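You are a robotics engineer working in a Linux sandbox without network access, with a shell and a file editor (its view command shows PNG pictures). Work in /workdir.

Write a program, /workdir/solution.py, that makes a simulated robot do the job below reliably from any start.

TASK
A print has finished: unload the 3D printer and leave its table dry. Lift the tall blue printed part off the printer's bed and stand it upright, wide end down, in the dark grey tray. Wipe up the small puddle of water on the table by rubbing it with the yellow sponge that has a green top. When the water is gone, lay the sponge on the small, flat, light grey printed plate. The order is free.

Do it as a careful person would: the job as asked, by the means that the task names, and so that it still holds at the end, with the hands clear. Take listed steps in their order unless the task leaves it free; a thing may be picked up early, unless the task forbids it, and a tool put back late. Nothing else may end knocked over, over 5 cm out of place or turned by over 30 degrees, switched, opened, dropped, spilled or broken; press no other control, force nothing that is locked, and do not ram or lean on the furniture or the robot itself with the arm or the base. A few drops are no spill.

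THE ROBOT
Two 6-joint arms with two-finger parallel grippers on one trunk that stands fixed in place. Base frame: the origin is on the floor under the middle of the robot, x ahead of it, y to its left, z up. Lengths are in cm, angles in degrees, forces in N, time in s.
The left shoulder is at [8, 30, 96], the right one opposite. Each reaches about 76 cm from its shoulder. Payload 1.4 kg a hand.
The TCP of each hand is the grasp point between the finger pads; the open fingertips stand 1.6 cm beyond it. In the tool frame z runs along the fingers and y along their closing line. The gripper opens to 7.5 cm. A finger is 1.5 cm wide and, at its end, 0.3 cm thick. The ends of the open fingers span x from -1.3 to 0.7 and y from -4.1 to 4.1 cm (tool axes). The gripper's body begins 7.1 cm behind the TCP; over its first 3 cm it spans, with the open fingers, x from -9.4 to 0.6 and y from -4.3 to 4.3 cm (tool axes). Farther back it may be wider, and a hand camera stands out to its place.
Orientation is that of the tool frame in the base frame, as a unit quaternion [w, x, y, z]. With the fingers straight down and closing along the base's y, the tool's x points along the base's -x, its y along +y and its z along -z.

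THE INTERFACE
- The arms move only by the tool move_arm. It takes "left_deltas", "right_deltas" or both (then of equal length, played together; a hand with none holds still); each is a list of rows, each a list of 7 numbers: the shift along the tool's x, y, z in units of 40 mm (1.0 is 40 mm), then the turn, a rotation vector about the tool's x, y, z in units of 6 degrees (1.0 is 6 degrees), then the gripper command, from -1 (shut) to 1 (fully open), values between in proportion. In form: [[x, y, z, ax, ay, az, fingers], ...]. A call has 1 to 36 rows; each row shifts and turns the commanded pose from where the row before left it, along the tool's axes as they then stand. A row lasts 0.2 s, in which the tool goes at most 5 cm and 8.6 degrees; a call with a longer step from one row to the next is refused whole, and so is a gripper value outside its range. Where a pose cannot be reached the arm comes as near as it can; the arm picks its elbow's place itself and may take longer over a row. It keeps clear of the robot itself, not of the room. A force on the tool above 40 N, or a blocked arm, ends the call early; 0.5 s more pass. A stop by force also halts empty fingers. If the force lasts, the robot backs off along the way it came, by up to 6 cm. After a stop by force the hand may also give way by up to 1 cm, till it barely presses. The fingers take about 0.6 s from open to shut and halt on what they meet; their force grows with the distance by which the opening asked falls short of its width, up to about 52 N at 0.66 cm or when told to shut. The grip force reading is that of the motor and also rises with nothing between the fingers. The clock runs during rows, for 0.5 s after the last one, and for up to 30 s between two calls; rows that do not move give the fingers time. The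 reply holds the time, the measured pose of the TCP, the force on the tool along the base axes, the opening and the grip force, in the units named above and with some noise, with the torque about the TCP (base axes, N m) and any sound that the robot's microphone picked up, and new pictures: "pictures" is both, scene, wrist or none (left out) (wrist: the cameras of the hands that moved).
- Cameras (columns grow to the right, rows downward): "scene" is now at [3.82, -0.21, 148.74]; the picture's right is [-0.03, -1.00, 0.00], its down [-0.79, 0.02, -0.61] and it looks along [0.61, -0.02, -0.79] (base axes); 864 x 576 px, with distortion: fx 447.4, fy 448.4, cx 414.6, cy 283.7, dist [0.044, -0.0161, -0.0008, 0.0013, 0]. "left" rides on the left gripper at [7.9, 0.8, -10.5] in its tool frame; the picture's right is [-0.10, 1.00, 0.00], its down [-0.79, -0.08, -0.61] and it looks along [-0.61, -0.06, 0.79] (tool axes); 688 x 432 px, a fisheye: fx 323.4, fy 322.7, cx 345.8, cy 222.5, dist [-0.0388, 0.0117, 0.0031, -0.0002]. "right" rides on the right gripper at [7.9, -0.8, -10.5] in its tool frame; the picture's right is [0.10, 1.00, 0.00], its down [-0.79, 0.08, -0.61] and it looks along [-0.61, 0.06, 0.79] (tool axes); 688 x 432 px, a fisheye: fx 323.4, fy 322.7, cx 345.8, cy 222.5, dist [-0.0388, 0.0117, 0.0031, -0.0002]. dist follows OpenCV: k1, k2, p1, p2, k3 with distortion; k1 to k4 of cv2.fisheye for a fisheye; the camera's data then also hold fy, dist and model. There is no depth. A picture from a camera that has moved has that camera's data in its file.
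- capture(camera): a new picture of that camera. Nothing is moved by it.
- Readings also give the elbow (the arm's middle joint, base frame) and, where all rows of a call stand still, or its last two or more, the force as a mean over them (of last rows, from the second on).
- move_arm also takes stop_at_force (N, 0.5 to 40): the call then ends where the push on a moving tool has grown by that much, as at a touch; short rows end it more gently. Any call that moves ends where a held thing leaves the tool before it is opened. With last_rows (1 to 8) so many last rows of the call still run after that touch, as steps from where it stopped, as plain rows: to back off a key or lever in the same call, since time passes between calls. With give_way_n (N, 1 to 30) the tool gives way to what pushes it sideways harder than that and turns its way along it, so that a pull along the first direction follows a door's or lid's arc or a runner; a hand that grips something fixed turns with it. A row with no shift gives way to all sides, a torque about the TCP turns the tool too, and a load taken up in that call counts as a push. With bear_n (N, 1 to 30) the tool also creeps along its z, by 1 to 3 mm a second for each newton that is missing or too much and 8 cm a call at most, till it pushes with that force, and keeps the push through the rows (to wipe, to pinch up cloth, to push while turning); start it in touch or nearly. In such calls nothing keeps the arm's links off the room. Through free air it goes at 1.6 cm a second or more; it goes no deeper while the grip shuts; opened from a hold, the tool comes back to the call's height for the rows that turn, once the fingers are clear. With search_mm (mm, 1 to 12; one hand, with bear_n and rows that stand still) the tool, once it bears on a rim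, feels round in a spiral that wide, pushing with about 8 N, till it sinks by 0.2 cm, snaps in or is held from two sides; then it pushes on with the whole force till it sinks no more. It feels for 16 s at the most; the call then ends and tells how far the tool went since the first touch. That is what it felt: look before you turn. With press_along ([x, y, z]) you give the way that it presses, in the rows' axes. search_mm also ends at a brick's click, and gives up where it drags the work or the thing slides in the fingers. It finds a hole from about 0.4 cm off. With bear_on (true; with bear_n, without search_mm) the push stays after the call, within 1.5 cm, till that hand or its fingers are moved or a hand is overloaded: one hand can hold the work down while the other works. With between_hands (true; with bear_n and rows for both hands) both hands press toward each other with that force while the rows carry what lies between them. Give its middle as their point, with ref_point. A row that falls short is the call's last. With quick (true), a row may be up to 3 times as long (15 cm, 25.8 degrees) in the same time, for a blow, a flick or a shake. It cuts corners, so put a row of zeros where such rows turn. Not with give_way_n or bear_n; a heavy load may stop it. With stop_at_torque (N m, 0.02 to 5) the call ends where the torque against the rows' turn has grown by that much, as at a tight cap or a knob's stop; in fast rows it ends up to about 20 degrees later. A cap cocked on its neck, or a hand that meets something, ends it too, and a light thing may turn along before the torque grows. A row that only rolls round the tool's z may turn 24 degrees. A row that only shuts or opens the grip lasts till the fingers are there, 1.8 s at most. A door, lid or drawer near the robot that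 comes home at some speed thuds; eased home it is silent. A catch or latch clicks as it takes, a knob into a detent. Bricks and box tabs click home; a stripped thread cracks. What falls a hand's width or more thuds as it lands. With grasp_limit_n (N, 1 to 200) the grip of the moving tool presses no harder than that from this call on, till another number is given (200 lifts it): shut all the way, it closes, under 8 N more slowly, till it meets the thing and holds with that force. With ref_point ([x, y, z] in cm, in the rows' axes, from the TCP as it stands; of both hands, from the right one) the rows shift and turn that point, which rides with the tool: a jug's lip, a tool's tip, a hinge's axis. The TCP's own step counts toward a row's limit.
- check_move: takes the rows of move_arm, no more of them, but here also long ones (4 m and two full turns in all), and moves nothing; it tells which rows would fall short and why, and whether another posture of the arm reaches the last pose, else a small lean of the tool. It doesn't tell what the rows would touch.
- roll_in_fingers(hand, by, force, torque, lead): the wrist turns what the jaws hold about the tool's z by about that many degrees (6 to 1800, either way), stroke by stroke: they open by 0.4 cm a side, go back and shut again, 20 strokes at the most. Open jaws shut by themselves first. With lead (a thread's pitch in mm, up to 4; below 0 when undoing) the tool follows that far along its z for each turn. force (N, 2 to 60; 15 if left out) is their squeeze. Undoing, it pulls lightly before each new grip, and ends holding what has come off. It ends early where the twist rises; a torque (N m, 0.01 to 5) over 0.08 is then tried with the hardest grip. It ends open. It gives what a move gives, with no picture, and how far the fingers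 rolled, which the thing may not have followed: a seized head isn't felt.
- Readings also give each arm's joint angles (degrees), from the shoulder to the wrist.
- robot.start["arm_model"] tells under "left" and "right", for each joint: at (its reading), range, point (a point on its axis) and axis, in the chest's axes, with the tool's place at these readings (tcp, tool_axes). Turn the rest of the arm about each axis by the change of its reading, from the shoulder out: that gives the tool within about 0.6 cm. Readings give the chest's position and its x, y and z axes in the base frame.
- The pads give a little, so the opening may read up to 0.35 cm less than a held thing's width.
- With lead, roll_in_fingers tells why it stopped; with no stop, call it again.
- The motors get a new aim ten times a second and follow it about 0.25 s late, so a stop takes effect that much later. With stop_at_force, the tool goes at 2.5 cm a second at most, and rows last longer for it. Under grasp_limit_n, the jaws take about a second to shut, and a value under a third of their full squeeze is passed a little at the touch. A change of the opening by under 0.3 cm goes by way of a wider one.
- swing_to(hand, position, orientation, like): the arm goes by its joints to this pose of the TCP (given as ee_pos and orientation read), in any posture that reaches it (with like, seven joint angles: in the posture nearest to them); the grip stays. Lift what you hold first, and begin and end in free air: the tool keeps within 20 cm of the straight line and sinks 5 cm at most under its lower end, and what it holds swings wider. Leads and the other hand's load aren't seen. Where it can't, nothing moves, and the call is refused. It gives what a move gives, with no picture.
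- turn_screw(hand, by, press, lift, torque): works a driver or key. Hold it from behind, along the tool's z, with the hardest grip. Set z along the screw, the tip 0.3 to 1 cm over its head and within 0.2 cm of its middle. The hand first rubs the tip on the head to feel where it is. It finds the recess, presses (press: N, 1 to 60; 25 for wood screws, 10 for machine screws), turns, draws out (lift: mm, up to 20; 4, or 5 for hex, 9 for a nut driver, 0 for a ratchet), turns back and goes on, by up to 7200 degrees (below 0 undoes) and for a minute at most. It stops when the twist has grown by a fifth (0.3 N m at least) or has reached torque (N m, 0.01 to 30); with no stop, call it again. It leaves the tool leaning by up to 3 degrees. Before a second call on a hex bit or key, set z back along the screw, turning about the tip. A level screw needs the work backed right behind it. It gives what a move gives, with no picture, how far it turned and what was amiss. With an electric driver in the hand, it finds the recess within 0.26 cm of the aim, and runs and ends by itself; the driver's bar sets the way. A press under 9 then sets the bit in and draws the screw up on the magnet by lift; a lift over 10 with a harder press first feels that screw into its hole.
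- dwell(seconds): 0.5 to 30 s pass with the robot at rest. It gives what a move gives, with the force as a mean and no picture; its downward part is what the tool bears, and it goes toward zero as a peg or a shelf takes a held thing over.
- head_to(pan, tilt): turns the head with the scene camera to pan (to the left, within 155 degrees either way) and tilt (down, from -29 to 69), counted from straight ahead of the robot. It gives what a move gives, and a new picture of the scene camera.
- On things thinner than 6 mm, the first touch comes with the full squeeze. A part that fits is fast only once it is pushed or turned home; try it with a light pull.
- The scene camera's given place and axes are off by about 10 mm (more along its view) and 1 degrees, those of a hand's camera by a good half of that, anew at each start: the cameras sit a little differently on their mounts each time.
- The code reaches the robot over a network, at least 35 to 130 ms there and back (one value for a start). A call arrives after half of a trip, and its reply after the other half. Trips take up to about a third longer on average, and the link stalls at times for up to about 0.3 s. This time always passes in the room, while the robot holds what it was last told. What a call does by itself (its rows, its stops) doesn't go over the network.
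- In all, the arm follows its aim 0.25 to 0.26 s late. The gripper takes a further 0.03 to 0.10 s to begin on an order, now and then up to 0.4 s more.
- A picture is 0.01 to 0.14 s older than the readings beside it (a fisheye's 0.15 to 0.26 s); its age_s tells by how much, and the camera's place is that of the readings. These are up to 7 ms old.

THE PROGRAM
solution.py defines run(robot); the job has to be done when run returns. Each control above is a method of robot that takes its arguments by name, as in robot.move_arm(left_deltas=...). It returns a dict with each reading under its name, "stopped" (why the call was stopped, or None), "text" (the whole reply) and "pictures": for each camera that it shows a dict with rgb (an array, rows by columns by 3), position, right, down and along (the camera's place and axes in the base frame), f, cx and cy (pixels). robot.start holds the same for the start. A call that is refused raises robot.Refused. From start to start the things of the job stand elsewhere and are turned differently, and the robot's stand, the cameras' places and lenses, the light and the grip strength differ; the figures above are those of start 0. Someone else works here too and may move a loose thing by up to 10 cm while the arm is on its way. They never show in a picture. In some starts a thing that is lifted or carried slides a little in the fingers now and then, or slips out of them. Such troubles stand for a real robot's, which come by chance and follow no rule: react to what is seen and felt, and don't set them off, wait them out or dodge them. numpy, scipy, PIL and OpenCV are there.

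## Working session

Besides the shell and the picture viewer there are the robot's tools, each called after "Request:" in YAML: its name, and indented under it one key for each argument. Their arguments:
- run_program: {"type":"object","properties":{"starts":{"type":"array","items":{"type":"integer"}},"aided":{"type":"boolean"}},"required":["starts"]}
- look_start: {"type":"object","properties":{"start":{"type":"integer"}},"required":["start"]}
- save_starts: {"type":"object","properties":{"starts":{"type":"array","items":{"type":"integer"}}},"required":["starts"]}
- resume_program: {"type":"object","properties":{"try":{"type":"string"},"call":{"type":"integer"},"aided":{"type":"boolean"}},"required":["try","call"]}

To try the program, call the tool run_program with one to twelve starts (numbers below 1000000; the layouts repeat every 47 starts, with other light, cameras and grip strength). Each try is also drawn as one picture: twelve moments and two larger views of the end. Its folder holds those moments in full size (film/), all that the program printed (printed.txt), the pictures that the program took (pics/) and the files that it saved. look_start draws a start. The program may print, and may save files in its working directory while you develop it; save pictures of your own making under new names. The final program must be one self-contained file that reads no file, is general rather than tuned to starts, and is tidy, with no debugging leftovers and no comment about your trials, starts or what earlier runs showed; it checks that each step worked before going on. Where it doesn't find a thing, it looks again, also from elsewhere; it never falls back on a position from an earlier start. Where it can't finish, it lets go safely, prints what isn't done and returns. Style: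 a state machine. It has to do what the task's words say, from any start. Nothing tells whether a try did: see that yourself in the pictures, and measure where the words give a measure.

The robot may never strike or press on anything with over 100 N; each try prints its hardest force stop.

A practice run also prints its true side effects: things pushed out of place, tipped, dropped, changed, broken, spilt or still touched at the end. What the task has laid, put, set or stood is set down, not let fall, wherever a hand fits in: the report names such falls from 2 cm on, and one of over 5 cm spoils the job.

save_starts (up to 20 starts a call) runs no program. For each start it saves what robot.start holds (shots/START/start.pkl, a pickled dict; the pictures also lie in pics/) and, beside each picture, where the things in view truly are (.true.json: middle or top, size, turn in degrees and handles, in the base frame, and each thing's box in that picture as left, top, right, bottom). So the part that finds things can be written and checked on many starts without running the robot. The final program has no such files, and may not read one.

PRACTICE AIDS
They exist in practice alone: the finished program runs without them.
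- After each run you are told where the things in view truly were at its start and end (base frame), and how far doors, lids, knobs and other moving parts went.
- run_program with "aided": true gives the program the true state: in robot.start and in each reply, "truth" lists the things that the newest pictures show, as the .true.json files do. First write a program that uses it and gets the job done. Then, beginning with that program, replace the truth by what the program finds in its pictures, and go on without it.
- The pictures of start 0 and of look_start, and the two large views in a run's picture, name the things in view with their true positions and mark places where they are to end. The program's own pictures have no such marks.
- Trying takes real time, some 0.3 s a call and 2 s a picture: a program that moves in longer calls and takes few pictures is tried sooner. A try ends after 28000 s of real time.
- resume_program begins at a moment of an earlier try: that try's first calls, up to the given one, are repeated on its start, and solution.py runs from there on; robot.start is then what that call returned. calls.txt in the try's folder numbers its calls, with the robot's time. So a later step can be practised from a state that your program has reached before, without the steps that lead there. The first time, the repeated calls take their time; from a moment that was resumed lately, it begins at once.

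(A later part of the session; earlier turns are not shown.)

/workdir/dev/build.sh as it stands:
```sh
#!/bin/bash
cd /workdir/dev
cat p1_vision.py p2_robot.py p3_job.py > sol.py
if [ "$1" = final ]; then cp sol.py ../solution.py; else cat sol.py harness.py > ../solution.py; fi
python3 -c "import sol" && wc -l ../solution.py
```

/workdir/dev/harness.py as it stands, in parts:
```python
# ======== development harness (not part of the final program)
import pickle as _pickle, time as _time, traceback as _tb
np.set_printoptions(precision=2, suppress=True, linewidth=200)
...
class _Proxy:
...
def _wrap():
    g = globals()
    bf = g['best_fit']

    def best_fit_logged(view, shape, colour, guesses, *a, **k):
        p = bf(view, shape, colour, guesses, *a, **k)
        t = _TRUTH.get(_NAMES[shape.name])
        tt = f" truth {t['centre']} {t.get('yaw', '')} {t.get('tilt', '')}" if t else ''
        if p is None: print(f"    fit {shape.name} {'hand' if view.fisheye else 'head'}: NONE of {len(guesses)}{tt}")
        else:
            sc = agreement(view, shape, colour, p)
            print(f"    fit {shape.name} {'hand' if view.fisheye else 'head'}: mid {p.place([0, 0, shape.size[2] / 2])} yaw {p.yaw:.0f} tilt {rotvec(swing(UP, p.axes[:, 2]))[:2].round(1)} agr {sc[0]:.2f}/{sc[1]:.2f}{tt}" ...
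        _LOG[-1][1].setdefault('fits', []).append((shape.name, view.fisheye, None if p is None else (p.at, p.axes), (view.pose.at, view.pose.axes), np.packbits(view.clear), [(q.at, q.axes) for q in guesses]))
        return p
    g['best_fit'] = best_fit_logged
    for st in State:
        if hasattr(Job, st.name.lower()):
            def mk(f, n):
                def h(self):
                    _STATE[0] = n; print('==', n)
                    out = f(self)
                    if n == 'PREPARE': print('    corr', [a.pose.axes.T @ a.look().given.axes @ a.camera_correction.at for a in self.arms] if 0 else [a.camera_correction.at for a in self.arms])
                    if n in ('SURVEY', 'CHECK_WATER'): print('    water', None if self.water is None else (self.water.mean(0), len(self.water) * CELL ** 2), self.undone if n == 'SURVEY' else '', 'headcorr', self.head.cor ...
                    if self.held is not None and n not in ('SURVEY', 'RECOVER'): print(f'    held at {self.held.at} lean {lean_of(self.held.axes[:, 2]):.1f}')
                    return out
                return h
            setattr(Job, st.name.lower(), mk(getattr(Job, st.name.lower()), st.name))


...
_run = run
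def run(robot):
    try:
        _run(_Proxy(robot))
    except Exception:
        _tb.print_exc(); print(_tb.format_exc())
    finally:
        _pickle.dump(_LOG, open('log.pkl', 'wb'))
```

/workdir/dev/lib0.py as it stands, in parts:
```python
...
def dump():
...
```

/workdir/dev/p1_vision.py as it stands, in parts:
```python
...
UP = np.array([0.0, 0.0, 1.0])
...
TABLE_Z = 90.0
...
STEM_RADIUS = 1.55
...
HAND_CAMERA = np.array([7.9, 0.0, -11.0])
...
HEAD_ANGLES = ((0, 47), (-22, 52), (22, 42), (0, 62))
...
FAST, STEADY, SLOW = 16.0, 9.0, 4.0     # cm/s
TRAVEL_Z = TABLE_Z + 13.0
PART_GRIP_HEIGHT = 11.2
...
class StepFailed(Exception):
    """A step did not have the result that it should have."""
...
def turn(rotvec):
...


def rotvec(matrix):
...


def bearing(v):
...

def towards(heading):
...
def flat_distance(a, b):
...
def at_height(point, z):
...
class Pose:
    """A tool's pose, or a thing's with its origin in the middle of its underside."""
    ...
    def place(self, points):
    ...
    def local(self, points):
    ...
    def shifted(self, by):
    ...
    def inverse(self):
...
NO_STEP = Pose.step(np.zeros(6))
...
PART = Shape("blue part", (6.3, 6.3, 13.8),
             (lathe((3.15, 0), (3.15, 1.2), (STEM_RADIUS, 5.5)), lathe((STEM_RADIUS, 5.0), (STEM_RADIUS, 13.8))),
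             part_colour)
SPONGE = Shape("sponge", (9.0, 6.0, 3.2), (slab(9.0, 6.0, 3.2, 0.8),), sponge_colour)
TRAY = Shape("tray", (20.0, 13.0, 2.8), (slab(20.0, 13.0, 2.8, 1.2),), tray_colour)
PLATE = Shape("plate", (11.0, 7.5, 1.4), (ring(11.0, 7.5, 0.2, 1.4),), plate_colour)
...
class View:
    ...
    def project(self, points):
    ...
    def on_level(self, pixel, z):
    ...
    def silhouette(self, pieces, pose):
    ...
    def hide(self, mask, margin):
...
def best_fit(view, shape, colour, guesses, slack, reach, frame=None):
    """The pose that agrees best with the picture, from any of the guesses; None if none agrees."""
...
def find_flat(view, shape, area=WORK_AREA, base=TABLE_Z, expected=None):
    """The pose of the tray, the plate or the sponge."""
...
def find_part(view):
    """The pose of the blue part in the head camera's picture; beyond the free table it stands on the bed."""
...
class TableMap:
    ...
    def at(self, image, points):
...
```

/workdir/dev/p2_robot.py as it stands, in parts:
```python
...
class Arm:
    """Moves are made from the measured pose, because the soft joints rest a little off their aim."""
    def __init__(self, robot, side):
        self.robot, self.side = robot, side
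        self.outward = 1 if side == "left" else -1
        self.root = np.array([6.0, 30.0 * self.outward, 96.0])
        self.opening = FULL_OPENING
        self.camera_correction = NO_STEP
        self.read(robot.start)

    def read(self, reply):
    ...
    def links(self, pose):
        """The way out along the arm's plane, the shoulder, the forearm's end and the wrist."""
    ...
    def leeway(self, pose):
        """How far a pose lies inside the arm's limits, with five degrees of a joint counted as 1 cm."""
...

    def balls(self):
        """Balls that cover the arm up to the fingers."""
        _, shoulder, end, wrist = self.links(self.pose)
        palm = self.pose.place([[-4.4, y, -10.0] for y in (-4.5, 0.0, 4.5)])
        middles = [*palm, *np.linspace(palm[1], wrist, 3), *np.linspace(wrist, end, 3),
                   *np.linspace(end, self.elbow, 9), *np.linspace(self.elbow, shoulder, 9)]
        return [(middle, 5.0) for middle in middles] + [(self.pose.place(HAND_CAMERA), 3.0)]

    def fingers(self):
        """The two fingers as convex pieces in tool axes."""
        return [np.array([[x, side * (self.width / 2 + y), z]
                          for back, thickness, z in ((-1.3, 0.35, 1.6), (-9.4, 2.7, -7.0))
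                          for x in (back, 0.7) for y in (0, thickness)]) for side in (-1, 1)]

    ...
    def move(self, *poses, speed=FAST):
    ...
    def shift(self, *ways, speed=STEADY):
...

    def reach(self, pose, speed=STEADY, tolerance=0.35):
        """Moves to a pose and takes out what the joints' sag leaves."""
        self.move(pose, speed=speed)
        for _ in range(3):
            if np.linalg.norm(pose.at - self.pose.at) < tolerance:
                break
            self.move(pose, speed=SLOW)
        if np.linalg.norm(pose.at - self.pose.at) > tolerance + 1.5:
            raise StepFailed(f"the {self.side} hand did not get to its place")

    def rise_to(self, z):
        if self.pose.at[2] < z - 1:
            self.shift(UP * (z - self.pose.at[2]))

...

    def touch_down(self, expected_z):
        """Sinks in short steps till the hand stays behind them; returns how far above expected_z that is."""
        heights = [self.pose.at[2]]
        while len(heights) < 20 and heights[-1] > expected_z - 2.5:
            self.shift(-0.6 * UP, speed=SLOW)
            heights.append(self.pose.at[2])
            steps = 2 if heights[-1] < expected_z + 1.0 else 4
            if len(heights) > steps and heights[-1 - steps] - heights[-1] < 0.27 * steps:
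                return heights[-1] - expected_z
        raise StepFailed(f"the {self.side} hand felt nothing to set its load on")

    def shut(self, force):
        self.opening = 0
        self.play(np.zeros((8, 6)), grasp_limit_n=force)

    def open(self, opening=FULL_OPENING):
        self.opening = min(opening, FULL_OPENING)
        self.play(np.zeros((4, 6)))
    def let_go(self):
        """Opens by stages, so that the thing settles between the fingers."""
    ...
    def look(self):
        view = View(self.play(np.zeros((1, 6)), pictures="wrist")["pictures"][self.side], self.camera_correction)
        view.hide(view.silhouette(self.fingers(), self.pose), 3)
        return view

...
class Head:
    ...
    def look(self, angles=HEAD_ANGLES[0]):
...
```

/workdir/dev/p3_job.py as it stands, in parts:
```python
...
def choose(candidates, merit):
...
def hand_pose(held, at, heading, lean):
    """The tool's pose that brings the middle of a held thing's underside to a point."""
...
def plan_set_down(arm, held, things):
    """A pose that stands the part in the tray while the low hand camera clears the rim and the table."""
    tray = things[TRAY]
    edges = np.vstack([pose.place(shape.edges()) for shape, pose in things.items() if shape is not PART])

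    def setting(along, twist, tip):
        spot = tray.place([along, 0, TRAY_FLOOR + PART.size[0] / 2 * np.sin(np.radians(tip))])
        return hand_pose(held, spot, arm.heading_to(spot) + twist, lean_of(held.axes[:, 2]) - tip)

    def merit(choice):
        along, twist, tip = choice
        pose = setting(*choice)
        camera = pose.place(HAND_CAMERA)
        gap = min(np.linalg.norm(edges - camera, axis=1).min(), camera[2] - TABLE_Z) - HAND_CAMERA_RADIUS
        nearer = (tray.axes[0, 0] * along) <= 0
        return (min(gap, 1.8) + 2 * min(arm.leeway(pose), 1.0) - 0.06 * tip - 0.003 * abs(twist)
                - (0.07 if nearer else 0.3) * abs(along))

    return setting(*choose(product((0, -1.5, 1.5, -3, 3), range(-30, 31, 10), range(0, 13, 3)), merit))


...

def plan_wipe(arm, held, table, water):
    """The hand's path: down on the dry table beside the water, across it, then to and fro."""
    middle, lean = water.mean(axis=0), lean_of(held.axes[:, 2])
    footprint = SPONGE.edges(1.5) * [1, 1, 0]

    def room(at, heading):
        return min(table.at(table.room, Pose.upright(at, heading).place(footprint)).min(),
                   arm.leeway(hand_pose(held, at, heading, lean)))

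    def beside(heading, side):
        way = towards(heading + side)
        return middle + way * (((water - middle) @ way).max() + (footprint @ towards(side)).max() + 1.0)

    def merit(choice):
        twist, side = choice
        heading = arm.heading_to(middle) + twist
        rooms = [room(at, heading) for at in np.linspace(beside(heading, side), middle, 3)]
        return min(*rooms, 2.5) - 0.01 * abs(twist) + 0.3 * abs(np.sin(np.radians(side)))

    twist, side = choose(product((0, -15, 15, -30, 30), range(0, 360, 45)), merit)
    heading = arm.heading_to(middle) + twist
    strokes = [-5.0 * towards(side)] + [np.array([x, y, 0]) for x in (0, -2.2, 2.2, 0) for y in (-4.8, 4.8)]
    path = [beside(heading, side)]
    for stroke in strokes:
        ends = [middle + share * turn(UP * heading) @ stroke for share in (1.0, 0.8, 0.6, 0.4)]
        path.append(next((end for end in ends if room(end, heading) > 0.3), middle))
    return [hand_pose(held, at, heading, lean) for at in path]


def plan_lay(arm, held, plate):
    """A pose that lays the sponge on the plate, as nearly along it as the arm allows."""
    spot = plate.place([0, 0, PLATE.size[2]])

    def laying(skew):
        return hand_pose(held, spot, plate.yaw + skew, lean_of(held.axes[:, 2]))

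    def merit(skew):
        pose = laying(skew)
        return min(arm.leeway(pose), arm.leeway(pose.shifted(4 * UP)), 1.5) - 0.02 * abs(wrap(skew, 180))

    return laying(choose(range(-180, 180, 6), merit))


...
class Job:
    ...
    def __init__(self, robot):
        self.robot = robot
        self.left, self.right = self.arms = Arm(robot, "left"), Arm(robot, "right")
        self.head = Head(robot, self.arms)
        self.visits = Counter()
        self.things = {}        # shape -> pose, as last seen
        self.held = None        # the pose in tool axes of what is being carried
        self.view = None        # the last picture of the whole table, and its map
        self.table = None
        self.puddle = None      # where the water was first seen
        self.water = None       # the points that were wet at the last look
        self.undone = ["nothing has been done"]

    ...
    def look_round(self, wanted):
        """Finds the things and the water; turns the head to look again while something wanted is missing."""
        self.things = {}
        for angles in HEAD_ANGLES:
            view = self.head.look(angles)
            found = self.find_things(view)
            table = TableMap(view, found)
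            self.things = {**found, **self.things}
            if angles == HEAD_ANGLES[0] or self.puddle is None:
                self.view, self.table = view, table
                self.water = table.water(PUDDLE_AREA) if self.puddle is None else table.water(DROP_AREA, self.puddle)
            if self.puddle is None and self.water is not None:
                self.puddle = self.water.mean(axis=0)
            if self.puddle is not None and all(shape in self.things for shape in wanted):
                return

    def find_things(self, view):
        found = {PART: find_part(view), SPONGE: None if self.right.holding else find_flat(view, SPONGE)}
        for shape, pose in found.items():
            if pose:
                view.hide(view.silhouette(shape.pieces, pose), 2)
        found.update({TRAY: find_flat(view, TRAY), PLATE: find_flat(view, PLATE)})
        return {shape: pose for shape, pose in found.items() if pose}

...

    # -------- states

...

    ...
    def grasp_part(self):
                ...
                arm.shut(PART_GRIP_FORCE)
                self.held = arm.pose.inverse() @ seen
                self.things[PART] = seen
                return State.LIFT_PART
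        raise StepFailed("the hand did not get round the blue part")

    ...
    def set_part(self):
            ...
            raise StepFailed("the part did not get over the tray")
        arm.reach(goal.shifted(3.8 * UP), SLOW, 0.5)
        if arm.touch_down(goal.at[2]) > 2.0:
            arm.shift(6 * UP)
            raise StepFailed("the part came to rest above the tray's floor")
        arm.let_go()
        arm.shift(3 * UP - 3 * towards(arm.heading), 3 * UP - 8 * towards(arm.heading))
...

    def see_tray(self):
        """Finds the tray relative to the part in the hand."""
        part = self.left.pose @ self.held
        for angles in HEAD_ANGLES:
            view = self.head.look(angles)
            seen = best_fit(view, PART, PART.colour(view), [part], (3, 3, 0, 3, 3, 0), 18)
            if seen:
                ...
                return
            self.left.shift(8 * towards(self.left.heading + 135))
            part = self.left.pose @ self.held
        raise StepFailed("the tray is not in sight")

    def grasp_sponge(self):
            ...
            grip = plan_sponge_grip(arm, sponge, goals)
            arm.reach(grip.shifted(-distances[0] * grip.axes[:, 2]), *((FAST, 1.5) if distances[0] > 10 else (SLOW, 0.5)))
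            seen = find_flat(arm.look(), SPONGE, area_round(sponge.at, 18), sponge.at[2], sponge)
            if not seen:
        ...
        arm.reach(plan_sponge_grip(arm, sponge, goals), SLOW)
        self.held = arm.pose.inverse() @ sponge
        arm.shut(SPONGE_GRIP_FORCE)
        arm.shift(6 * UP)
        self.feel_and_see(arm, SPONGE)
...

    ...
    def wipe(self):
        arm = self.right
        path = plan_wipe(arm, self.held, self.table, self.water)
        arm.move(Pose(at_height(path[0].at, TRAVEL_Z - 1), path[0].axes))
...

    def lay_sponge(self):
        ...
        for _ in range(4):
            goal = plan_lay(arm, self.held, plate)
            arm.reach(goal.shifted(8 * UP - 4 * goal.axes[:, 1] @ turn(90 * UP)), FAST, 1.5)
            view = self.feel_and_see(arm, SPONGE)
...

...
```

```bash
cd /workdir/dev; python3 - <<'EOF'
s=open('p2_robot.py').read()
a=s.index('    def balls(self):');b=s.index('    def fingers(self):')
s=s[:a]+'''    def hand_balls(self, pose):
        """Balls that cover the hand from the wrist to the roots of the fingers."""
        _, _, end, wrist = self.links(pose)
        palm = pose.place([[-4.4, y, -10.0] for y in (-4.5, 0.0, 4.5)])
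        middles = [*palm, (palm[1] + wrist) / 2, wrist, (wrist + end) / 2, end]
        return [(middle, 5.0) for middle in middles] + [(pose.place(HAND_CAMERA), 3.0)]

    def balls(self):
        _, shoulder, end, _ = self.links(self.pose)
        middles = [*np.linspace(end, self.elbow, 9), *np.linspace(self.elbow, shoulder, 9)]
        return self.hand_balls(self.pose) + [(middle, 5.0) for middle in middles]

    def freedom(self, pose, part):
        """The leeway at a pose, or the hand's distance from the tall part where that is less."""
        if not part:
            return self.leeway(pose)
        stem = part.place(np.linspace(0, PART.size[2], 8)[:, None] * UP)
        gaps = [np.linalg.norm(stem - middle, axis=1).min() - radius for middle, radius in self.hand_balls(pose)]
        return min(self.leeway(pose), min(gaps) - STEM_RADIUS)

    def stand_off(self, pose, way):
        """The pose shifted by the whole way, or by as much of it as is in reach."""
        poses = [pose.shifted(share * way) for share in (1.0, 0.85, 0.7, 0.55)]
        return next((p for p in poses if self.leeway(p) > 0.3), poses[-1])

'''+s[b:]
a=s.index('    def reach(self');b=s.index('    def rise_to(')
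s=s[:a]+'''    def error(self, pose):
        """How far the tool is from a pose, with six degrees counted as 1 cm."""
        return max(np.linalg.norm(pose.at - self.pose.at), np.linalg.norm(rotvec(pose.axes.T @ self.pose.axes)) / 6)

    def reach(self, pose, speed=STEADY, tolerance=0.35):
        """Moves to a pose and takes out what the joints' sag leaves."""
        self.move(pose, speed=speed)
        for _ in range(3):
            if self.error(pose) < tolerance:
                break
            self.move(pose, speed=SLOW)
        if self.error(pose) > tolerance + 1.5:
            raise StepFailed(f"the {self.side} hand did not get to its place")

'''+s[b:]
a=s.index('    def touch_down(');b=s.index('    def shut(')
s=s[:a]+'''    def touch_down(self, expected_z):
        """Sinks in short steps till the hand stays behind them; returns how far above expected_z that is.

        The first steps may only take up the joints' friction, so they count only close to expected_z.
        """
        heights = [self.pose.at[2]]
        while len(heights) < 20 and heights[-1] > expected_z - 3.0:
            self.shift(-SINK_STEP * UP, speed=SLOW)
            heights.append(self.pose.at[2])
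            for steps in range(2, min(len(heights), 6)):
                before = heights[-1 - steps]
                counts = steps == 5 or before < max(heights[0] - 0.7, expected_z + 0.7)
                if counts and steps * SINK_STEP - (before - heights[-1]) > (0.75 if steps < 5 else 2.2):
                    return heights[-1] - expected_z
        raise StepFailed(f"the {self.side} hand felt nothing to set its load on")

'''+s[b:]
s=s.replace('''        view.hide(view.silhouette(self.fingers(), self.pose), 3)
''','''        view.hide(view.silhouette([np.vstack(self.fingers())] if self.holding else self.fingers(), self.pose), 5)
''')
s=s.replace('''        self.camera_correction = NO_STEP
        self.read''','''        self.camera_correction = NO_STEP
        self.height_error = 0.0     # how much too high the readings are, as found at the last grip
        self.read''')
open('p2_robot.py','w').write(s)

s=open('p1_vision.py').read()
s=s.replace("TRAVEL_Z =","SINK_STEP = 0.6\nTRAVEL_Z =")
open('p1_vision.py','w').write(s)

s=open('p3_job.py').read()
s=s.replace('''        return (min(gap, 1.8) + 2 * min(arm.leeway(pose), 1.0) - 0.06 * tip - 0.003 * abs(twist)
                - (0.07 if nearer else 0.3) * abs(along))
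''','''        return (min(gap, 2.2) + 2 * min(arm.leeway(pose), 1.0) - 0.05 * tip - 0.003 * abs(twist)
                - (0.07 if nearer else 0.3) * abs(along))
''')
s=s.replace('''    return setting(*choose(product((0, -1.5, 1.5, -3, 3), range(-30, 31, 10), range(0, 13, 3)), merit))
''','''    choices = product((0, -1.5, 1.5, -3, 3), range(-30, 31, 10), range(0, 13, 3))
    return setting(*choose(choices, merit)).shifted(arm.height_error * UP)
''')
s=s.replace("def plan_wipe(arm, held, table, water):","def plan_wipe(arm, held, table, water, part):")
s=s.replace("arm.leeway(hand_pose(held, at, heading, lean)))","arm.freedom(hand_pose(held, at, heading, lean), part))")
s=s.replace("    return [hand_pose(held, at, heading, lean) for at in path]","    return [hand_pose(held, at + arm.height_error * UP, heading, lean) for at in path]")
s=s.replace("def plan_lay(arm, held, plate):","def plan_lay(arm, held, plate, part):")
s=s.replace("return min(arm.leeway(pose), arm.leeway(pose.shifted(4 * UP)), 1.5)","return min(arm.freedom(pose, part), arm.leeway(pose.shifted(4 * UP)), 1.5)")
s=s.replace("plan_wipe(arm, self.held, self.table, self.water)","plan_wipe(arm, self.held, self.table, self.water, self.things.get(PART))")
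s=s.replace("plan_lay(arm, self.held, plate)","plan_lay(arm, self.held, plate, self.things.get(PART))")
s=s.replace('''        self.things = {}
        for angles in HEAD_ANGLES:
            view = self.head.look(angles)
            found = self.find_things(view)
''','''        plate, self.things = self.things.get(PLATE), {}
        for angles in HEAD_ANGLES:
            view = self.head.look(angles)
            found = self.find_things(view, plate)
''')
a=s.index('    def find_things(');b=s.index('    # -------- states')
s=s[:a]+'''    def find_things(self, view, last_plate):
        """A plate that the sponge covers keeps the place where it was last seen."""
        part = find_part(view)
        sponge = None if self.right.holding else find_flat(view, SPONGE)
        for shape, pose in ((PART, part), (SPONGE, sponge)):
            if pose:
                view.hide(view.silhouette(shape.pieces, pose), 2)
        tray, plate = find_flat(view, TRAY), find_flat(view, PLATE)
        if sponge and not plate and last_plate and flat_distance(sponge.at, last_plate.at) < 8:
            plate = last_plate
        if sponge and plate and flat_distance(sponge.at, plate.at) < 5:
            middle = view.project(sponge.place([0, 0, SPONGE.size[2] / 2]))
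            base = TABLE_Z + PLATE.size[2]
            sponge = Pose(at_height(view.on_level(middle, base + SPONGE.size[2] / 2), base), sponge.axes)
        return {shape: pose for shape, pose in zip((PART, SPONGE, TRAY, PLATE), (part, sponge, tray, plate)) if pose}

    def feel_and_see(self, arm, shape):
        """Checks that the thing is still in the hand, and measures how it lies there."""
        if not arm.holding:
            raise StepFailed(f"the {shape.name} is not in the hand")
        view = arm.look()
        slack = (1.5, 0.2, 0.4, 2, 10, 2) if shape is PART else (1.0, 0.3, 1.0, 0, 0, 0)
        pose = best_fit(view, shape, shape.colour(view), [arm.pose @ self.held], slack, 24, arm.pose)
        if pose and (shape is PART or np.linalg.norm(arm.pose.local(pose.at) - self.held.at) > 1.2):
            self.held = arm.pose.inverse() @ pose
        return view

'''+s[b:]
s=s.replace('''                self.held = arm.pose.inverse() @ seen
                self.things[PART] = seen
''','''                self.held = arm.pose.inverse() @ seen
                arm.height_error = seen.at[2] - self.things[PART].at[2]
''')
s=s.replace('''        part = self.left.pose @ self.held
        for angles in HEAD_ANGLES:
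            view = self.head.look(angles)
''','''        for angles in HEAD_ANGLES:
            view = self.head.look(angles)
            part = (self.left.pose @ self.held).shifted(-self.left.height_error * UP)
''')
s=s.replace('''            self.left.shift(8 * towards(self.left.heading + 135))
            part = self.left.pose @ self.held
''','''            self.left.shift(8 * towards(self.left.heading + 135))
''')
s=s.replace('''        arm.reach(goal.shifted(3.8 * UP), SLOW, 0.5)
        if arm.touch_down(goal.at[2]) > 2.0:''','''        arm.reach(goal.shifted(4.0 * UP), SLOW, 0.7)
        if arm.touch_down(goal.at[2]) > 1.4:''')
s=s.replace('''            arm.reach(grip.shifted(-distances[0] * grip.axes[:, 2]), *((FAST, 1.5) if distances[0] > 10 else (SLOW, 0.5)))
''','''            arm.reach(arm.stand_off(grip, -distances[0] * grip.axes[:, 2]),
                      *((FAST, 1.5) if distances[0] > 10 else (SLOW, 0.5)))
''')
s=s.replace('''        self.held = arm.pose.inverse() @ sponge
''','''        self.held = arm.pose.inverse() @ sponge
        arm.height_error = sponge.at[2] - self.things[SPONGE].at[2]
''')
s=s.replace("arm.reach(goal.shifted(8 * UP - 4 * goal.axes[:, 1] @ turn(90 * UP)), FAST, 1.5)","arm.reach(arm.stand_off(goal, 8 * UP - 4 * towards(bearing(goal.axes[:, 2]))), FAST, 1.5)")
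s=s.replace('''        arm.touch_down(goal.at[2])
        arm.let_go()
        arm.shift(-8''','''        arm.touch_down(goal.at[2])
        arm.shift(SINK_STEP * UP, speed=SLOW)
        arm.let_go()
        arm.shift(-8''')
open('p3_job.py','w').write(s)

s=open('harness.py').read()
s=s.replace('''        _run(_Proxy(robot))
''','''        with open('trace.txt', 'w') as f, _cl.redirect_stdout(f):
            _run(_Proxy(robot))
''').replace("traceback as _tb","traceback as _tb, contextlib as _cl")
s=s.replace('''        _pickle.dump(_LOG, open('log.pkl', 'wb'))''','''        _pickle.dump(_LOG, open('log.pkl', 'wb'))
        lines = open('trace.txt').read().split('\\n')
        print(' '.join(l[3:] if l.startswith('==') else '\\n' + l + '\\n' for l in lines if l and not l.startswith(' ')))''')
s=s.replace('''    g['best_fit'] = best_fit_logged
''','''    g['best_fit'] = best_fit_logged
    td = Arm.touch_down

    def td_logged(self, z):
        d = td(self, z); print(f'    touch {d:.2f} above expected, height_error {self.height_error:.2f}'); return d
    Arm.touch_down = td_logged
''')
open('harness.py','w').write(s)
EOF
./build.sh
```

```text
1214 ../solution.py
```

Request:
run_program:
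  starts: [2,3,4,5,6,7,8,9]
  aided: true

```text
start 2: the program ran to its end; ended at 155 s after 97 calls; force stops 0; side effects: none; picture: runs/008_start2/film.png
truly, at the start (base frame, cm): blue printed part middle [76.0, 33.9, 105.8], turned -90.0 degrees; finished parts tray middle [57.6, 20.9, 91.4], turned 133.0 degrees; sponge middle [36.5, -21.7, 91.6]; grey printed plate middle [36.8, 16.3, 90.7], turned 99.0 degrees; hex key middle [60.0, 44.0, 90.2], turned -78.0 degrees; bed cleaner spray trigger middle [60.5, -56.7, 108.0], turned to -0.0 degrees (shut 0.0, open 20.0); bed cleaner spray middle [62.0, -54.0, 101.2], turned 60.0 degrees; pliers middle [42.2, 69.9, 90.8], turned -90.0 degrees; scrap tub middle [63.0, -27.0, 93.5], turned -90.0 degrees
truly, at the end (base frame, cm): blue printed part middle [60.3, 21.3, 97.3], turned -76.0 degrees; finished parts tray middle [57.6, 20.9, 91.4], turned 132.0 degrees; sponge middle [37.6, 17.5, 93.0]; grey printed plate middle [36.9, 16.4, 90.7], turned 99.0 degrees; pliers middle [42.2, 69.9, 90.8], turned -90.0 degrees; bed cleaner spray trigger middle [60.5, -56.7, 108.0], turned to -0.0 degrees (shut 0.0, open 20.0); bed cleaner spray middle [62.0, -54.0, 101.2], turned 60.0 degrees; hex key middle [60.0, 44.0, 90.2], turned -78.0 degrees; printed gear middle [60.0, 70.0, 90.8], turned -90.0 degrees; printed test cube middle [63.5, 61.0, 91.0], turned 21.0 degrees
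truly, parts that move: bed cleaner spray trigger turns from 0 (shut) to 20 (open) degrees: -0 at the start, -0 to -0 on the way, -0 at the end; heat key slides from 0 (shut) to 3 (open) mm: -0 at the start, -0 to -0 on the way, -0 at the end; bed key slides from 0 (shut) to 3 (open) mm: -0 at the start, -0 to -0 on the way, -0 at the end; print key slides from 0 (shut) to 3 (open) mm: -0 at the start, -0 to -0 on the way, -0 at the end; printer power switch turns from -14 (shut) to 14 (open) degrees: 14 at the start, 14 to 14 on the way, 14 at the end; print bed slides from 0 (shut) to 170 (open) mm: 170 at the start, 170 to 170 on the way, 170 at the end; head cable chain slides from 0 (shut) to 55 (open) mm: 0 at the start, 0 to 0 on the way, 0 at the end; printer gantry slides from 0 (shut) to 168 (open) mm: 0 at the start, 0 to 0.1 on the way, 0.1 at the end
PREPARE SURVEY GRASP_PART LIFT_PART SET_PART SURVEY GRASP_SPONGE CHECK_WATER WIPE CHECK_WATER LAY_SPONGE SURVEY 
The job is done.

start 3: the program ran to its end; ended at 335 s after 180 calls; force stops 0; side effects: none; picture: runs/008_start3/film.png
truly, at the start (base frame, cm): blue printed part middle [81.0, 23.9, 105.8], turned -90.0 degrees; finished parts tray middle [65.2, 1.6, 91.4], turned 103.0 degrees; sponge middle [56.8, -45.2, 91.6]; grey printed plate middle [51.0, -5.2, 90.7], turned -86.0 degrees; hex key middle [65.0, 34.0, 90.2], turned -78.0 degrees; pliers middle [47.2, 59.9, 90.8], turned -90.0 degrees; scrap tub middle [68.0, -37.0, 93.5], turned -90.0 degrees; printed test cube middle [68.5, 51.0, 91.0], turned 21.0 degrees
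truly, at the end (base frame, cm): blue printed part middle [65.7, 2.2, 97.3], turned -75.0 degrees; finished parts tray middle [65.2, 1.6, 91.4], turned 103.0 degrees; sponge middle [51.2, -3.2, 93.0]; grey printed plate middle [51.0, -5.2, 90.7], turned -86.0 degrees; pliers middle [47.2, 59.9, 90.8], turned -90.0 degrees
truly, parts that move: print bed slides from 0 (shut) to 170 (open) mm: 170 at the start, 170 to 170 on the way, 170 at the end; head cable chain slides from 0 (shut) to 55 (open) mm: 0 at the start, 0 to 0 on the way, 0 at the end; print key slides from 0 (shut) to 3 (open) mm: -0 at the start, -0 to -0 on the way, -0 at the end; printer gantry slides from 0 (shut) to 168 (open) mm: 0 at the start, 0 to 0.1 on the way, 0.1 at the end; heat key slides from 0 (shut) to 3 (open) mm: -0 at the start, -0 to -0 on the way, -0 at the end; bed key slides from 0 (shut) to 3 (open) mm: -0 at the start, -0 to -0 on the way, -0 at the end; printer power switch turns from -14 (shut) to 14 (open) degrees: 14 at the start, 14 to 14 on the way, 14 at the end; bed cable chain slides from 0 (shut) to 85 (open) mm: 85 at the start, 85 to 85 on the way, 85 at the end
PREPARE SURVEY GRASP_PART LIFT_PART SET_PART SURVEY GRASP_SPONGE CHECK_WATER WIPE CHECK_WATER LAY_SPONGE 
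LAY_SPONGE failed: the hand camera does not see the plate
 RECOVER CHECK_WATER LAY_SPONGE 
LAY_SPONGE failed: the hand camera does not see the plate
 RECOVER CHECK_WATER LAY_SPONGE 
LAY_SPONGE failed: the hand camera does not see the plate
 RECOVER CHECK_WATER LAY_SPONGE 
LAY_SPONGE failed: the hand camera does not see the plate
 RECOVER CHECK_WATER LAY_SPONGE 
LAY_SPONGE failed: the hand camera does not see the plate
 RECOVER SURVEY GRASP_SPONGE CHECK_WATER LAY_SPONGE 
LAY_SPONGE failed: the hand camera does not see the plate
 RECOVER SURVEY GRASP_SPONGE CHECK_WATER LAY_SPONGE 
LAY_SPONGE failed: the hand camera does not see the plate
 RECOVER SURVEY GRASP_SPONGE CHECK_WATER LAY_SPONGE SURVEY 
The job is done.

start 4: the program ran to its end; ended at 228 s after 121 calls; force stops 0; side effects: none; picture: runs/008_start4/film.png
truly, at the start (base frame, cm): blue printed part middle [81.0, 23.9, 105.8], turned -90.0 degrees; finished parts tray middle [63.4, 1.9, 91.4], turned -63.0 degrees; sponge middle [39.9, -32.0, 91.6]; grey printed plate middle [45.4, -10.1, 90.7], turned -113.0 degrees; hex key middle [65.0, 34.0, 90.2], turned -78.0 degrees; pliers middle [47.2, 59.9, 90.8], turned -90.0 degrees
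truly, at the end (base frame, cm): blue printed part middle [81.0, 23.9, 105.8], turned -90.0 degrees; finished parts tray middle [63.4, 1.9, 91.4], turned -63.0 degrees; sponge middle [45.2, -9.0, 93.0]; grey printed plate middle [45.7, -10.0, 90.7], turned -113.0 degrees; pliers middle [47.2, 59.9, 90.8], turned -90.0 degrees
truly, parts that move: print bed slides from 0 (shut) to 170 (open) mm: 170 at the start, 170 to 170 on the way, 170 at the end; head cable chain slides from 0 (shut) to 55 (open) mm: 0 at the start, 0 to 0 on the way, 0 at the end; print key slides from 0 (shut) to 3 (open) mm: -0 at the start, -0 to -0 on the way, -0 at the end; printer gantry slides from 0 (shut) to 168 (open) mm: 0 at the start, 0 to 0 on the way, 0 at the end; heat key slides from 0 (shut) to 3 (open) mm: -0 at the start, -0 to -0 on the way, -0 at the end; bed key slides from 0 (shut) to 3 (open) mm: -0 at the start, -0 to -0 on the way, -0 at the end; printer power switch turns from -14 (shut) to 14 (open) degrees: 14 at the start, 14 to 14 on the way, 14 at the end; stop key slides from 0 (shut) to 3 (open) mm: -0 at the start, -0 to -0 on the way, -0 at the end
PREPARE SURVEY GRASP_PART 
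GRASP_PART failed: the left arm stopped: stopped in row 11 (left hand): the arm was blocked; the commanded pose is now the measured one
 RECOVER 
RECOVER failed: the left arm stopped: stopped in row 4 (left hand): the arm was blocked; the commanded pose is now the measured one
 RECOVER 
RECOVER failed: the left arm stopped: stopped in row 5 (left hand): the arm was blocked (hand on something outside); the commanded pose is now the measured one
 RECOVER SURVEY GRASP_PART 
GRASP_PART failed: the left arm stopped: stopped in row 11 (left hand): the arm was blocked; the commanded pose is now the measured one
 RECOVER SURVEY GRASP_PART 
GRASP_PART failed: the left arm stopped: stopped in row 11 (left hand): the arm was blocked; the commanded pose is now the measured one
 RECOVER SURVEY GRASP_PART 
GRASP_PART failed: the left arm stopped: stopped in row 2 (left hand): the arm was blocked; the commanded pose is now the measured one
 RECOVER SURVEY GRASP_PART 
GRASP_PART failed: the left arm stopped: stopped in row 11 (left hand): the arm was blocked; the commanded pose is now the measured one
 RECOVER SURVEY GRASP_SPONGE CHECK_WATER WIPE CHECK_WATER LAY_SPONGE SURVEY 
Not done: the blue part does not stand in the tray.

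start 5: the program ran to its end; ended at 149 s after 96 calls; force stops 0; side effects: none; picture: runs/008_start5/film.png
truly, at the start (base frame, cm): blue printed part middle [76.0, 33.9, 105.8], turned -90.0 degrees; finished parts tray middle [58.6, 26.1, 91.4], turned -108.0 degrees; sponge middle [48.4, -37.6, 91.6]; grey printed plate middle [40.4, 3.0, 90.7], turned -174.0 degrees; hex key middle [60.0, 44.0, 90.2], turned -78.0 degrees; bed cleaner spray trigger middle [60.5, -56.7, 108.0], turned to -0.0 degrees (shut 0.0, open 20.0); bed cleaner spray middle [62.0, -54.0, 101.2], turned 60.0 degrees; pliers middle [42.2, 69.9, 90.8], turned -90.0 degrees; heat key middle [70.4, 9.3, 103.0], slid to -0.0 (shut 0.0, open 0.3)
truly, at the end (base frame, cm): blue printed part middle [59.5, 25.9, 97.3], turned -95.0 degrees; finished parts tray middle [58.6, 26.1, 91.4], turned -108.0 degrees; sponge middle [41.2, 3.4, 93.0]; grey printed plate middle [40.4, 3.0, 90.7], turned -174.0 degrees; pliers middle [42.2, 69.9, 90.8], turned -90.0 degrees; bed cleaner spray trigger middle [60.5, -56.7, 108.0], turned to -0.0 degrees (shut 0.0, open 20.0); bed cleaner spray middle [62.0, -54.0, 101.2], turned 60.0 degrees; hex key middle [60.0, 44.0, 90.2], turned -78.0 degrees; printed gear middle [60.0, 70.0, 90.8], turned -90.0 degrees; printed test cube middle [63.5, 61.0, 91.0], turned 21.0 degrees
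truly, parts that move: bed cleaner spray trigger turns from 0 (shut) to 20 (open) degrees: -0 at the start, -0 to -0 on the way, -0 at the end; heat key slides from 0 (shut) to 3 (open) mm: -0 at the start, -0 to -0 on the way, -0 at the end; print key slides from 0 (shut) to 3 (open) mm: -0 at the start, -0 to -0 on the way, -0 at the end; bed key slides from 0 (shut) to 3 (open) mm: -0 at the start, -0 to -0 on the way, -0 at the end; printer power switch turns from -14 (shut) to 14 (open) degrees: 14 at the start, 14 to 14 on the way, 14 at the end; print bed slides from 0 (shut) to 170 (open) mm: 170 at the start, 170 to 170 on the way, 170 at the end; head cable chain slides from 0 (shut) to 55 (open) mm: 0 at the start, 0 to 0 on the way, 0 at the end; stop key slides from 0 (shut) to 3 (open) mm: -0 at the start, -0 to -0 on the way, -0 at the end
PREPARE SURVEY GRASP_PART LIFT_PART SET_PART SURVEY GRASP_SPONGE CHECK_WATER WIPE CHECK_WATER LAY_SPONGE SURVEY 
The job is done.

start 6: the program ran to its end; ended at 174 s after 111 calls; force stops 0; side effects: none; picture: runs/008_start6/film.png
truly, at the start (base frame, cm): blue printed part middle [81.0, 28.9, 105.8], turned -90.0 degrees; finished parts tray middle [65.7, 7.6, 91.4], turned 96.0 degrees; sponge middle [53.0, -31.7, 91.6]; grey printed plate middle [43.9, -2.3, 90.7], turned 82.0 degrees; hex key middle [65.0, 39.0, 90.2], turned -78.0 degrees; scrap tub middle [68.0, -32.0, 93.5], turned -90.0 degrees; pliers middle [47.2, 64.9, 90.8], turned -90.0 degrees
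truly, at the end (base frame, cm): blue printed part middle [67.3, 7.4, 97.3], turned -82.0 degrees; finished parts tray middle [65.7, 7.6, 91.4], turned 96.0 degrees; sponge middle [44.9, -1.5, 93.0]; grey printed plate middle [43.9, -2.3, 90.7], turned 82.0 degrees; pliers middle [47.2, 64.9, 90.8], turned -90.0 degrees; bed cleaner spray trigger middle [65.5, -61.7, 108.0], turned to -0.0 degrees (shut 0.0, open 20.0)
truly, parts that move: bed cleaner spray trigger turns from 0 (shut) to 20 (open) degrees: -0 at the start, -0 to -0 on the way, -0 at the end; print bed slides from 0 (shut) to 170 (open) mm: 170 at the start, 170 to 170 on the way, 170 at the end; head cable chain slides from 0 (shut) to 55 (open) mm: 0 at the start, 0 to 0 on the way, 0 at the end; print key slides from 0 (shut) to 3 (open) mm: -0 at the start, -0 to -0 on the way, -0 at the end; heat key slides from 0 (shut) to 3 (open) mm: -0 at the start, -0 to -0 on the way, -0 at the end; bed key slides from 0 (shut) to 3 (open) mm: -0 at the start, -0 to -0 on the way, -0 at the end; printer gantry slides from 0 (shut) to 168 (open) mm: 0 at the start, 0 to 0.1 on the way, 0.1 at the end; printer power switch turns from -14 (shut) to 14 (open) degrees: 14 at the start, 14 to 14 on the way, 14 at the end
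PREPARE SURVEY GRASP_PART LIFT_PART SET_PART 
SET_PART failed: the part came to rest above the tray's floor
 RECOVER SET_PART SURVEY GRASP_SPONGE CHECK_WATER WIPE CHECK_WATER LAY_SPONGE SURVEY 
The job is done.

start 7: the program ran to its end; ended at 149 s after 96 calls; force stops 0; side effects: none; picture: runs/008_start7/film.png
truly, at the start (base frame, cm): blue printed part middle [76.0, 23.9, 105.8], turned -90.0 degrees; finished parts tray middle [58.4, 7.3, 91.4], turned 76.0 degrees; sponge middle [48.6, -37.0, 91.6]; grey printed plate middle [35.8, -19.0, 90.7], turned 37.0 degrees; hex key middle [60.0, 34.0, 90.2], turned -78.0 degrees; pliers middle [42.2, 59.9, 90.8], turned -90.0 degrees; printed test cube middle [63.5, 51.0, 91.0], turned 21.0 degrees; scrap tub middle [63.0, -37.0, 93.5], turned -90.0 degrees; bed cleaner spray trigger middle [60.5, -66.7, 108.0], turned to -0.0 degrees (shut 0.0, open 20.0); bed cleaner spray middle [62.0, -64.0, 101.2], turned 60.0 degrees; printed gear middle [60.0, 60.0, 90.8], turned -90.0 degrees
truly, at the end (base frame, cm): blue printed part middle [60.6, 7.2, 97.3], turned -102.0 degrees; finished parts tray middle [58.4, 7.3, 91.4], turned 76.0 degrees; sponge middle [37.1, -18.8, 93.0]; grey printed plate middle [35.9, -19.0, 90.7], turned 37.0 degrees; pliers middle [42.2, 59.9, 90.8], turned -90.0 degrees; bed cleaner spray trigger middle [60.5, -66.7, 108.0], turned to -0.0 degrees (shut 0.0, open 20.0); bed cleaner spray middle [62.0, -64.0, 101.2], turned 60.0 degrees; printed gear middle [60.0, 60.0, 90.8], turned -90.0 degrees; failed print middle [59.1, 77.2, 91.3], turned -16.0 degrees; printed test cube middle [63.5, 51.0, 91.0], turned 21.0 degrees
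truly, parts that move: bed cleaner spray trigger turns from 0 (shut) to 20 (open) degrees: -0 at the start, -0 to -0 on the way, -0 at the end; print bed slides from 0 (shut) to 170 (open) mm: 170 at the start, 170 to 170 on the way, 170 at the end; head cable chain slides from 0 (shut) to 55 (open) mm: 0 at the start, 0 to 0 on the way, 0 at the end; print key slides from 0 (shut) to 3 (open) mm: -0 at the start, -0 to -0 on the way, -0 at the end; heat key slides from 0 (shut) to 3 (open) mm: -0 at the start, -0 to -0 on the way, -0 at the end; bed key slides from 0 (shut) to 3 (open) mm: -0 at the start, -0 to -0 on the way, -0 at the end; printer gantry slides from 0 (shut) to 168 (open) mm: 0 at the start, 0 to 0.1 on the way, 0.1 at the end; printer power switch turns from -14 (shut) to 14 (open) degrees: 14 at the start, 14 to 14 on the way, 14 at the end
PREPARE SURVEY GRASP_PART LIFT_PART SET_PART SURVEY GRASP_SPONGE CHECK_WATER WIPE CHECK_WATER LAY_SPONGE SURVEY 
The job is done.

start 8: the program ran to its end; ended at 434 s after 237 calls; force stops 0; side effects: blue part tipped; blue part was dropped, not set down; sponge was dropped, not set down; sponge doesn't lie flat; blue printed part was let fall 8 cm into its place; picture: runs/008_start8/film.png
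truly, at the start (base frame, cm): blue printed part middle [76.0, 23.9, 105.8], turned -90.0 degrees; finished parts tray middle [56.2, 7.5, 91.4], turned 97.0 degrees; sponge middle [51.8, -35.9, 91.6]; grey printed plate middle [33.8, -9.1, 90.7], turned 93.0 degrees; hex key middle [60.0, 34.0, 90.2], turned -78.0 degrees; pliers middle [42.2, 59.9, 90.8], turned -90.0 degrees; printed test cube middle [63.5, 51.0, 91.0], turned 21.0 degrees; scrap tub middle [63.0, -37.0, 93.5], turned -90.0 degrees; bed cleaner spray trigger middle [60.5, -66.7, 108.0], turned to -0.0 degrees (shut 0.0, open 20.0); bed cleaner spray middle [62.0, -64.0, 101.2], turned 60.0 degrees; printed gear middle [60.0, 60.0, 90.8], turned -90.0 degrees
truly, at the end (base frame, cm): blue printed part middle [49.4, 6.4, 94.5], turned -83.0 degrees; finished parts tray middle [56.1, 7.5, 91.4], turned 97.0 degrees; sponge middle [37.9, -14.5, 92.8]; grey printed plate middle [33.2, -8.1, 90.7], turned 90.0 degrees; pliers middle [42.2, 59.9, 90.8], turned -90.0 degrees; printed gear middle [60.0, 60.0, 90.8], turned -90.0 degrees; bed cleaner spray trigger middle [60.5, -66.7, 108.0], turned to -0.0 degrees (shut 0.0, open 20.0); bed cleaner spray middle [62.0, -64.0, 101.2], turned 60.0 degrees; printed test cube middle [63.5, 51.0, 91.0], turned 21.0 degrees; failed print middle [59.1, 77.2, 91.3], turned -16.0 degrees
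truly, parts that move: bed cleaner spray trigger turns from 0 (shut) to 20 (open) degrees: -0 at the start, -0 to -0 on the way, -0 at the end; print bed slides from 0 (shut) to 170 (open) mm: 170 at the start, 170 to 170 on the way, 170 at the end; head cable chain slides from 0 (shut) to 55 (open) mm: 0 at the start, 0 to 0 on the way, 0 at the end; printer gantry slides from 0 (shut) to 168 (open) mm: 0 at the start, 0 to 0.1 on the way, 0.1 at the end; print key slides from 0 (shut) to 3 (open) mm: -0 at the start, -0 to -0 on the way, -0 at the end; bed cable chain slides from 0 (shut) to 85 (open) mm: 85 at the start, 85 to 85 on the way, 85 at the end; heat key slides from 0 (shut) to 3 (open) mm: -0 at the start, -0 to -0 on the way, -0 at the end; bed key slides from 0 (shut) to 3 (open) mm: -0 at the start, -0 to -0 on the way, -0 at the end
PREPARE SURVEY GRASP_PART LIFT_PART SET_PART 
SET_PART failed: the part came to rest above the tray's floor
 RECOVER SET_PART 
SET_PART failed: the part came to rest above the tray's floor
 RECOVER SET_PART 
SET_PART failed: the part came to rest above the tray's floor
 RECOVER SET_PART 
SET_PART failed: the part came to rest above the tray's floor
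 RECOVER SET_PART 
SET_PART failed: the part came to rest above the tray's floor
 RECOVER SURVEY GRASP_SPONGE CHECK_WATER WIPE CHECK_WATER LAY_SPONGE 
LAY_SPONGE failed: the hand camera does not see the plate
 RECOVER CHECK_WATER LAY_SPONGE 
LAY_SPONGE failed: the hand camera does not see the plate
 RECOVER CHECK_WATER LAY_SPONGE 
LAY_SPONGE failed: the hand camera does not see the plate
 RECOVER CHECK_WATER LAY_SPONGE 
LAY_SPONGE failed: the hand camera does not see the plate
 RECOVER CHECK_WATER LAY_SPONGE 
LAY_SPONGE failed: the hand camera does not see the plate
 RECOVER SURVEY GRASP_SPONGE CHECK_WATER LAY_SPONGE 
LAY_SPONGE failed: the hand camera does not see the plate
 RECOVER SURVEY GRASP_SPONGE CHECK_WATER LAY_SPONGE 
LAY_SPONGE failed: the hand camera does not see the plate
 RECOVER SURVEY GRASP_SPONGE CHECK_WATER LAY_SPONGE 
LAY_SPONGE failed: the hand camera does not see the plate
 RECOVER SURVEY GRASP_SPONGE CHECK_WATER LAY_SPONGE 
LAY_SPONGE failed: the hand camera does not see the plate
 RECOVER SURVEY 
Not done: the blue part does not stand in the tray; the sponge does not lie on the plate.

start 9: the program ran to its end; ended at 529 s after 330 calls; force stops 0; side effects: blue part tipped; plaque was pushed out of place; blue part was dropped, not set down; blue printed part was let fall 8 cm into its place; picture: runs/008_start9/film.png
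truly, at the start (base frame, cm): blue printed part middle [81.0, 23.9, 105.8], turned -90.0 degrees; finished parts tray middle [66.3, -2.9, 91.4], turned 88.0 degrees; sponge middle [57.0, -31.5, 91.6]; grey printed plate middle [41.9, -5.2, 90.7], turned 26.0 degrees; hex key middle [65.0, 34.0, 90.2], turned -78.0 degrees; pliers middle [47.2, 59.9, 90.8], turned -90.0 degrees; scrap tub middle [68.0, -37.0, 93.5], turned -90.0 degrees; printed test cube middle [68.5, 51.0, 91.0], turned 21.0 degrees
truly, at the end (base frame, cm): blue printed part middle [59.1, 5.3, 94.6], turned 36.0 degrees; finished parts tray middle [66.1, -2.8, 91.4], turned 88.0 degrees; sponge middle [38.0, -9.6, 93.0]; grey printed plate middle [37.1, -10.5, 90.7], turned 35.0 degrees; pliers middle [47.2, 59.9, 90.8], turned -90.0 degrees
truly, parts that move: print bed slides from 0 (shut) to 170 (open) mm: 170 at the start, 170 to 170 on the way, 170 at the end; head cable chain slides from 0 (shut) to 55 (open) mm: 0 at the start, 0 to 0 on the way, 0 at the end; print key slides from 0 (shut) to 3 (open) mm: -0 at the start, -0 to -0 on the way, -0 at the end; heat key slides from 0 (shut) to 3 (open) mm: -0 at the start, -0 to -0 on the way, -0 at the end; bed key slides from 0 (shut) to 3 (open) mm: -0 at the start, -0 to -0 on the way, -0 at the end; printer gantry slides from 0 (shut) to 168 (open) mm: 0 at the start, 0 to 0.1 on the way, 0.1 at the end; printer power switch turns from -14 (shut) to 14 (open) degrees: 14 at the start, 14 to 14 on the way, 14 at the end; bed cable chain slides from 0 (shut) to 85 (open) mm: 85 at the start, 85 to 85 on the way, 85 at the end
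PREPARE SURVEY GRASP_PART LIFT_PART SET_PART 
SET_PART failed: the part did not get over the tray
 RECOVER SET_PART 
SET_PART failed: the part did not get over the tray
 RECOVER SET_PART 
SET_PART failed: the part did not get over the tray
 RECOVER SET_PART 
SET_PART failed: the part did not get over the tray
 RECOVER SET_PART 
SET_PART failed: the part did not get over the tray
 RECOVER SURVEY GRASP_SPONGE CHECK_WATER WIPE CHECK_WATER LAY_SPONGE SURVEY GRASP_SPONGE 
GRASP_SPONGE failed: the hand camera does not see the sponge
 RECOVER SURVEY GRASP_SPONGE CHECK_WATER LAY_SPONGE SURVEY GRASP_SPONGE CHECK_WATER LAY_SPONGE SURVEY 
Not done: the blue part does not stand in the tray.
```

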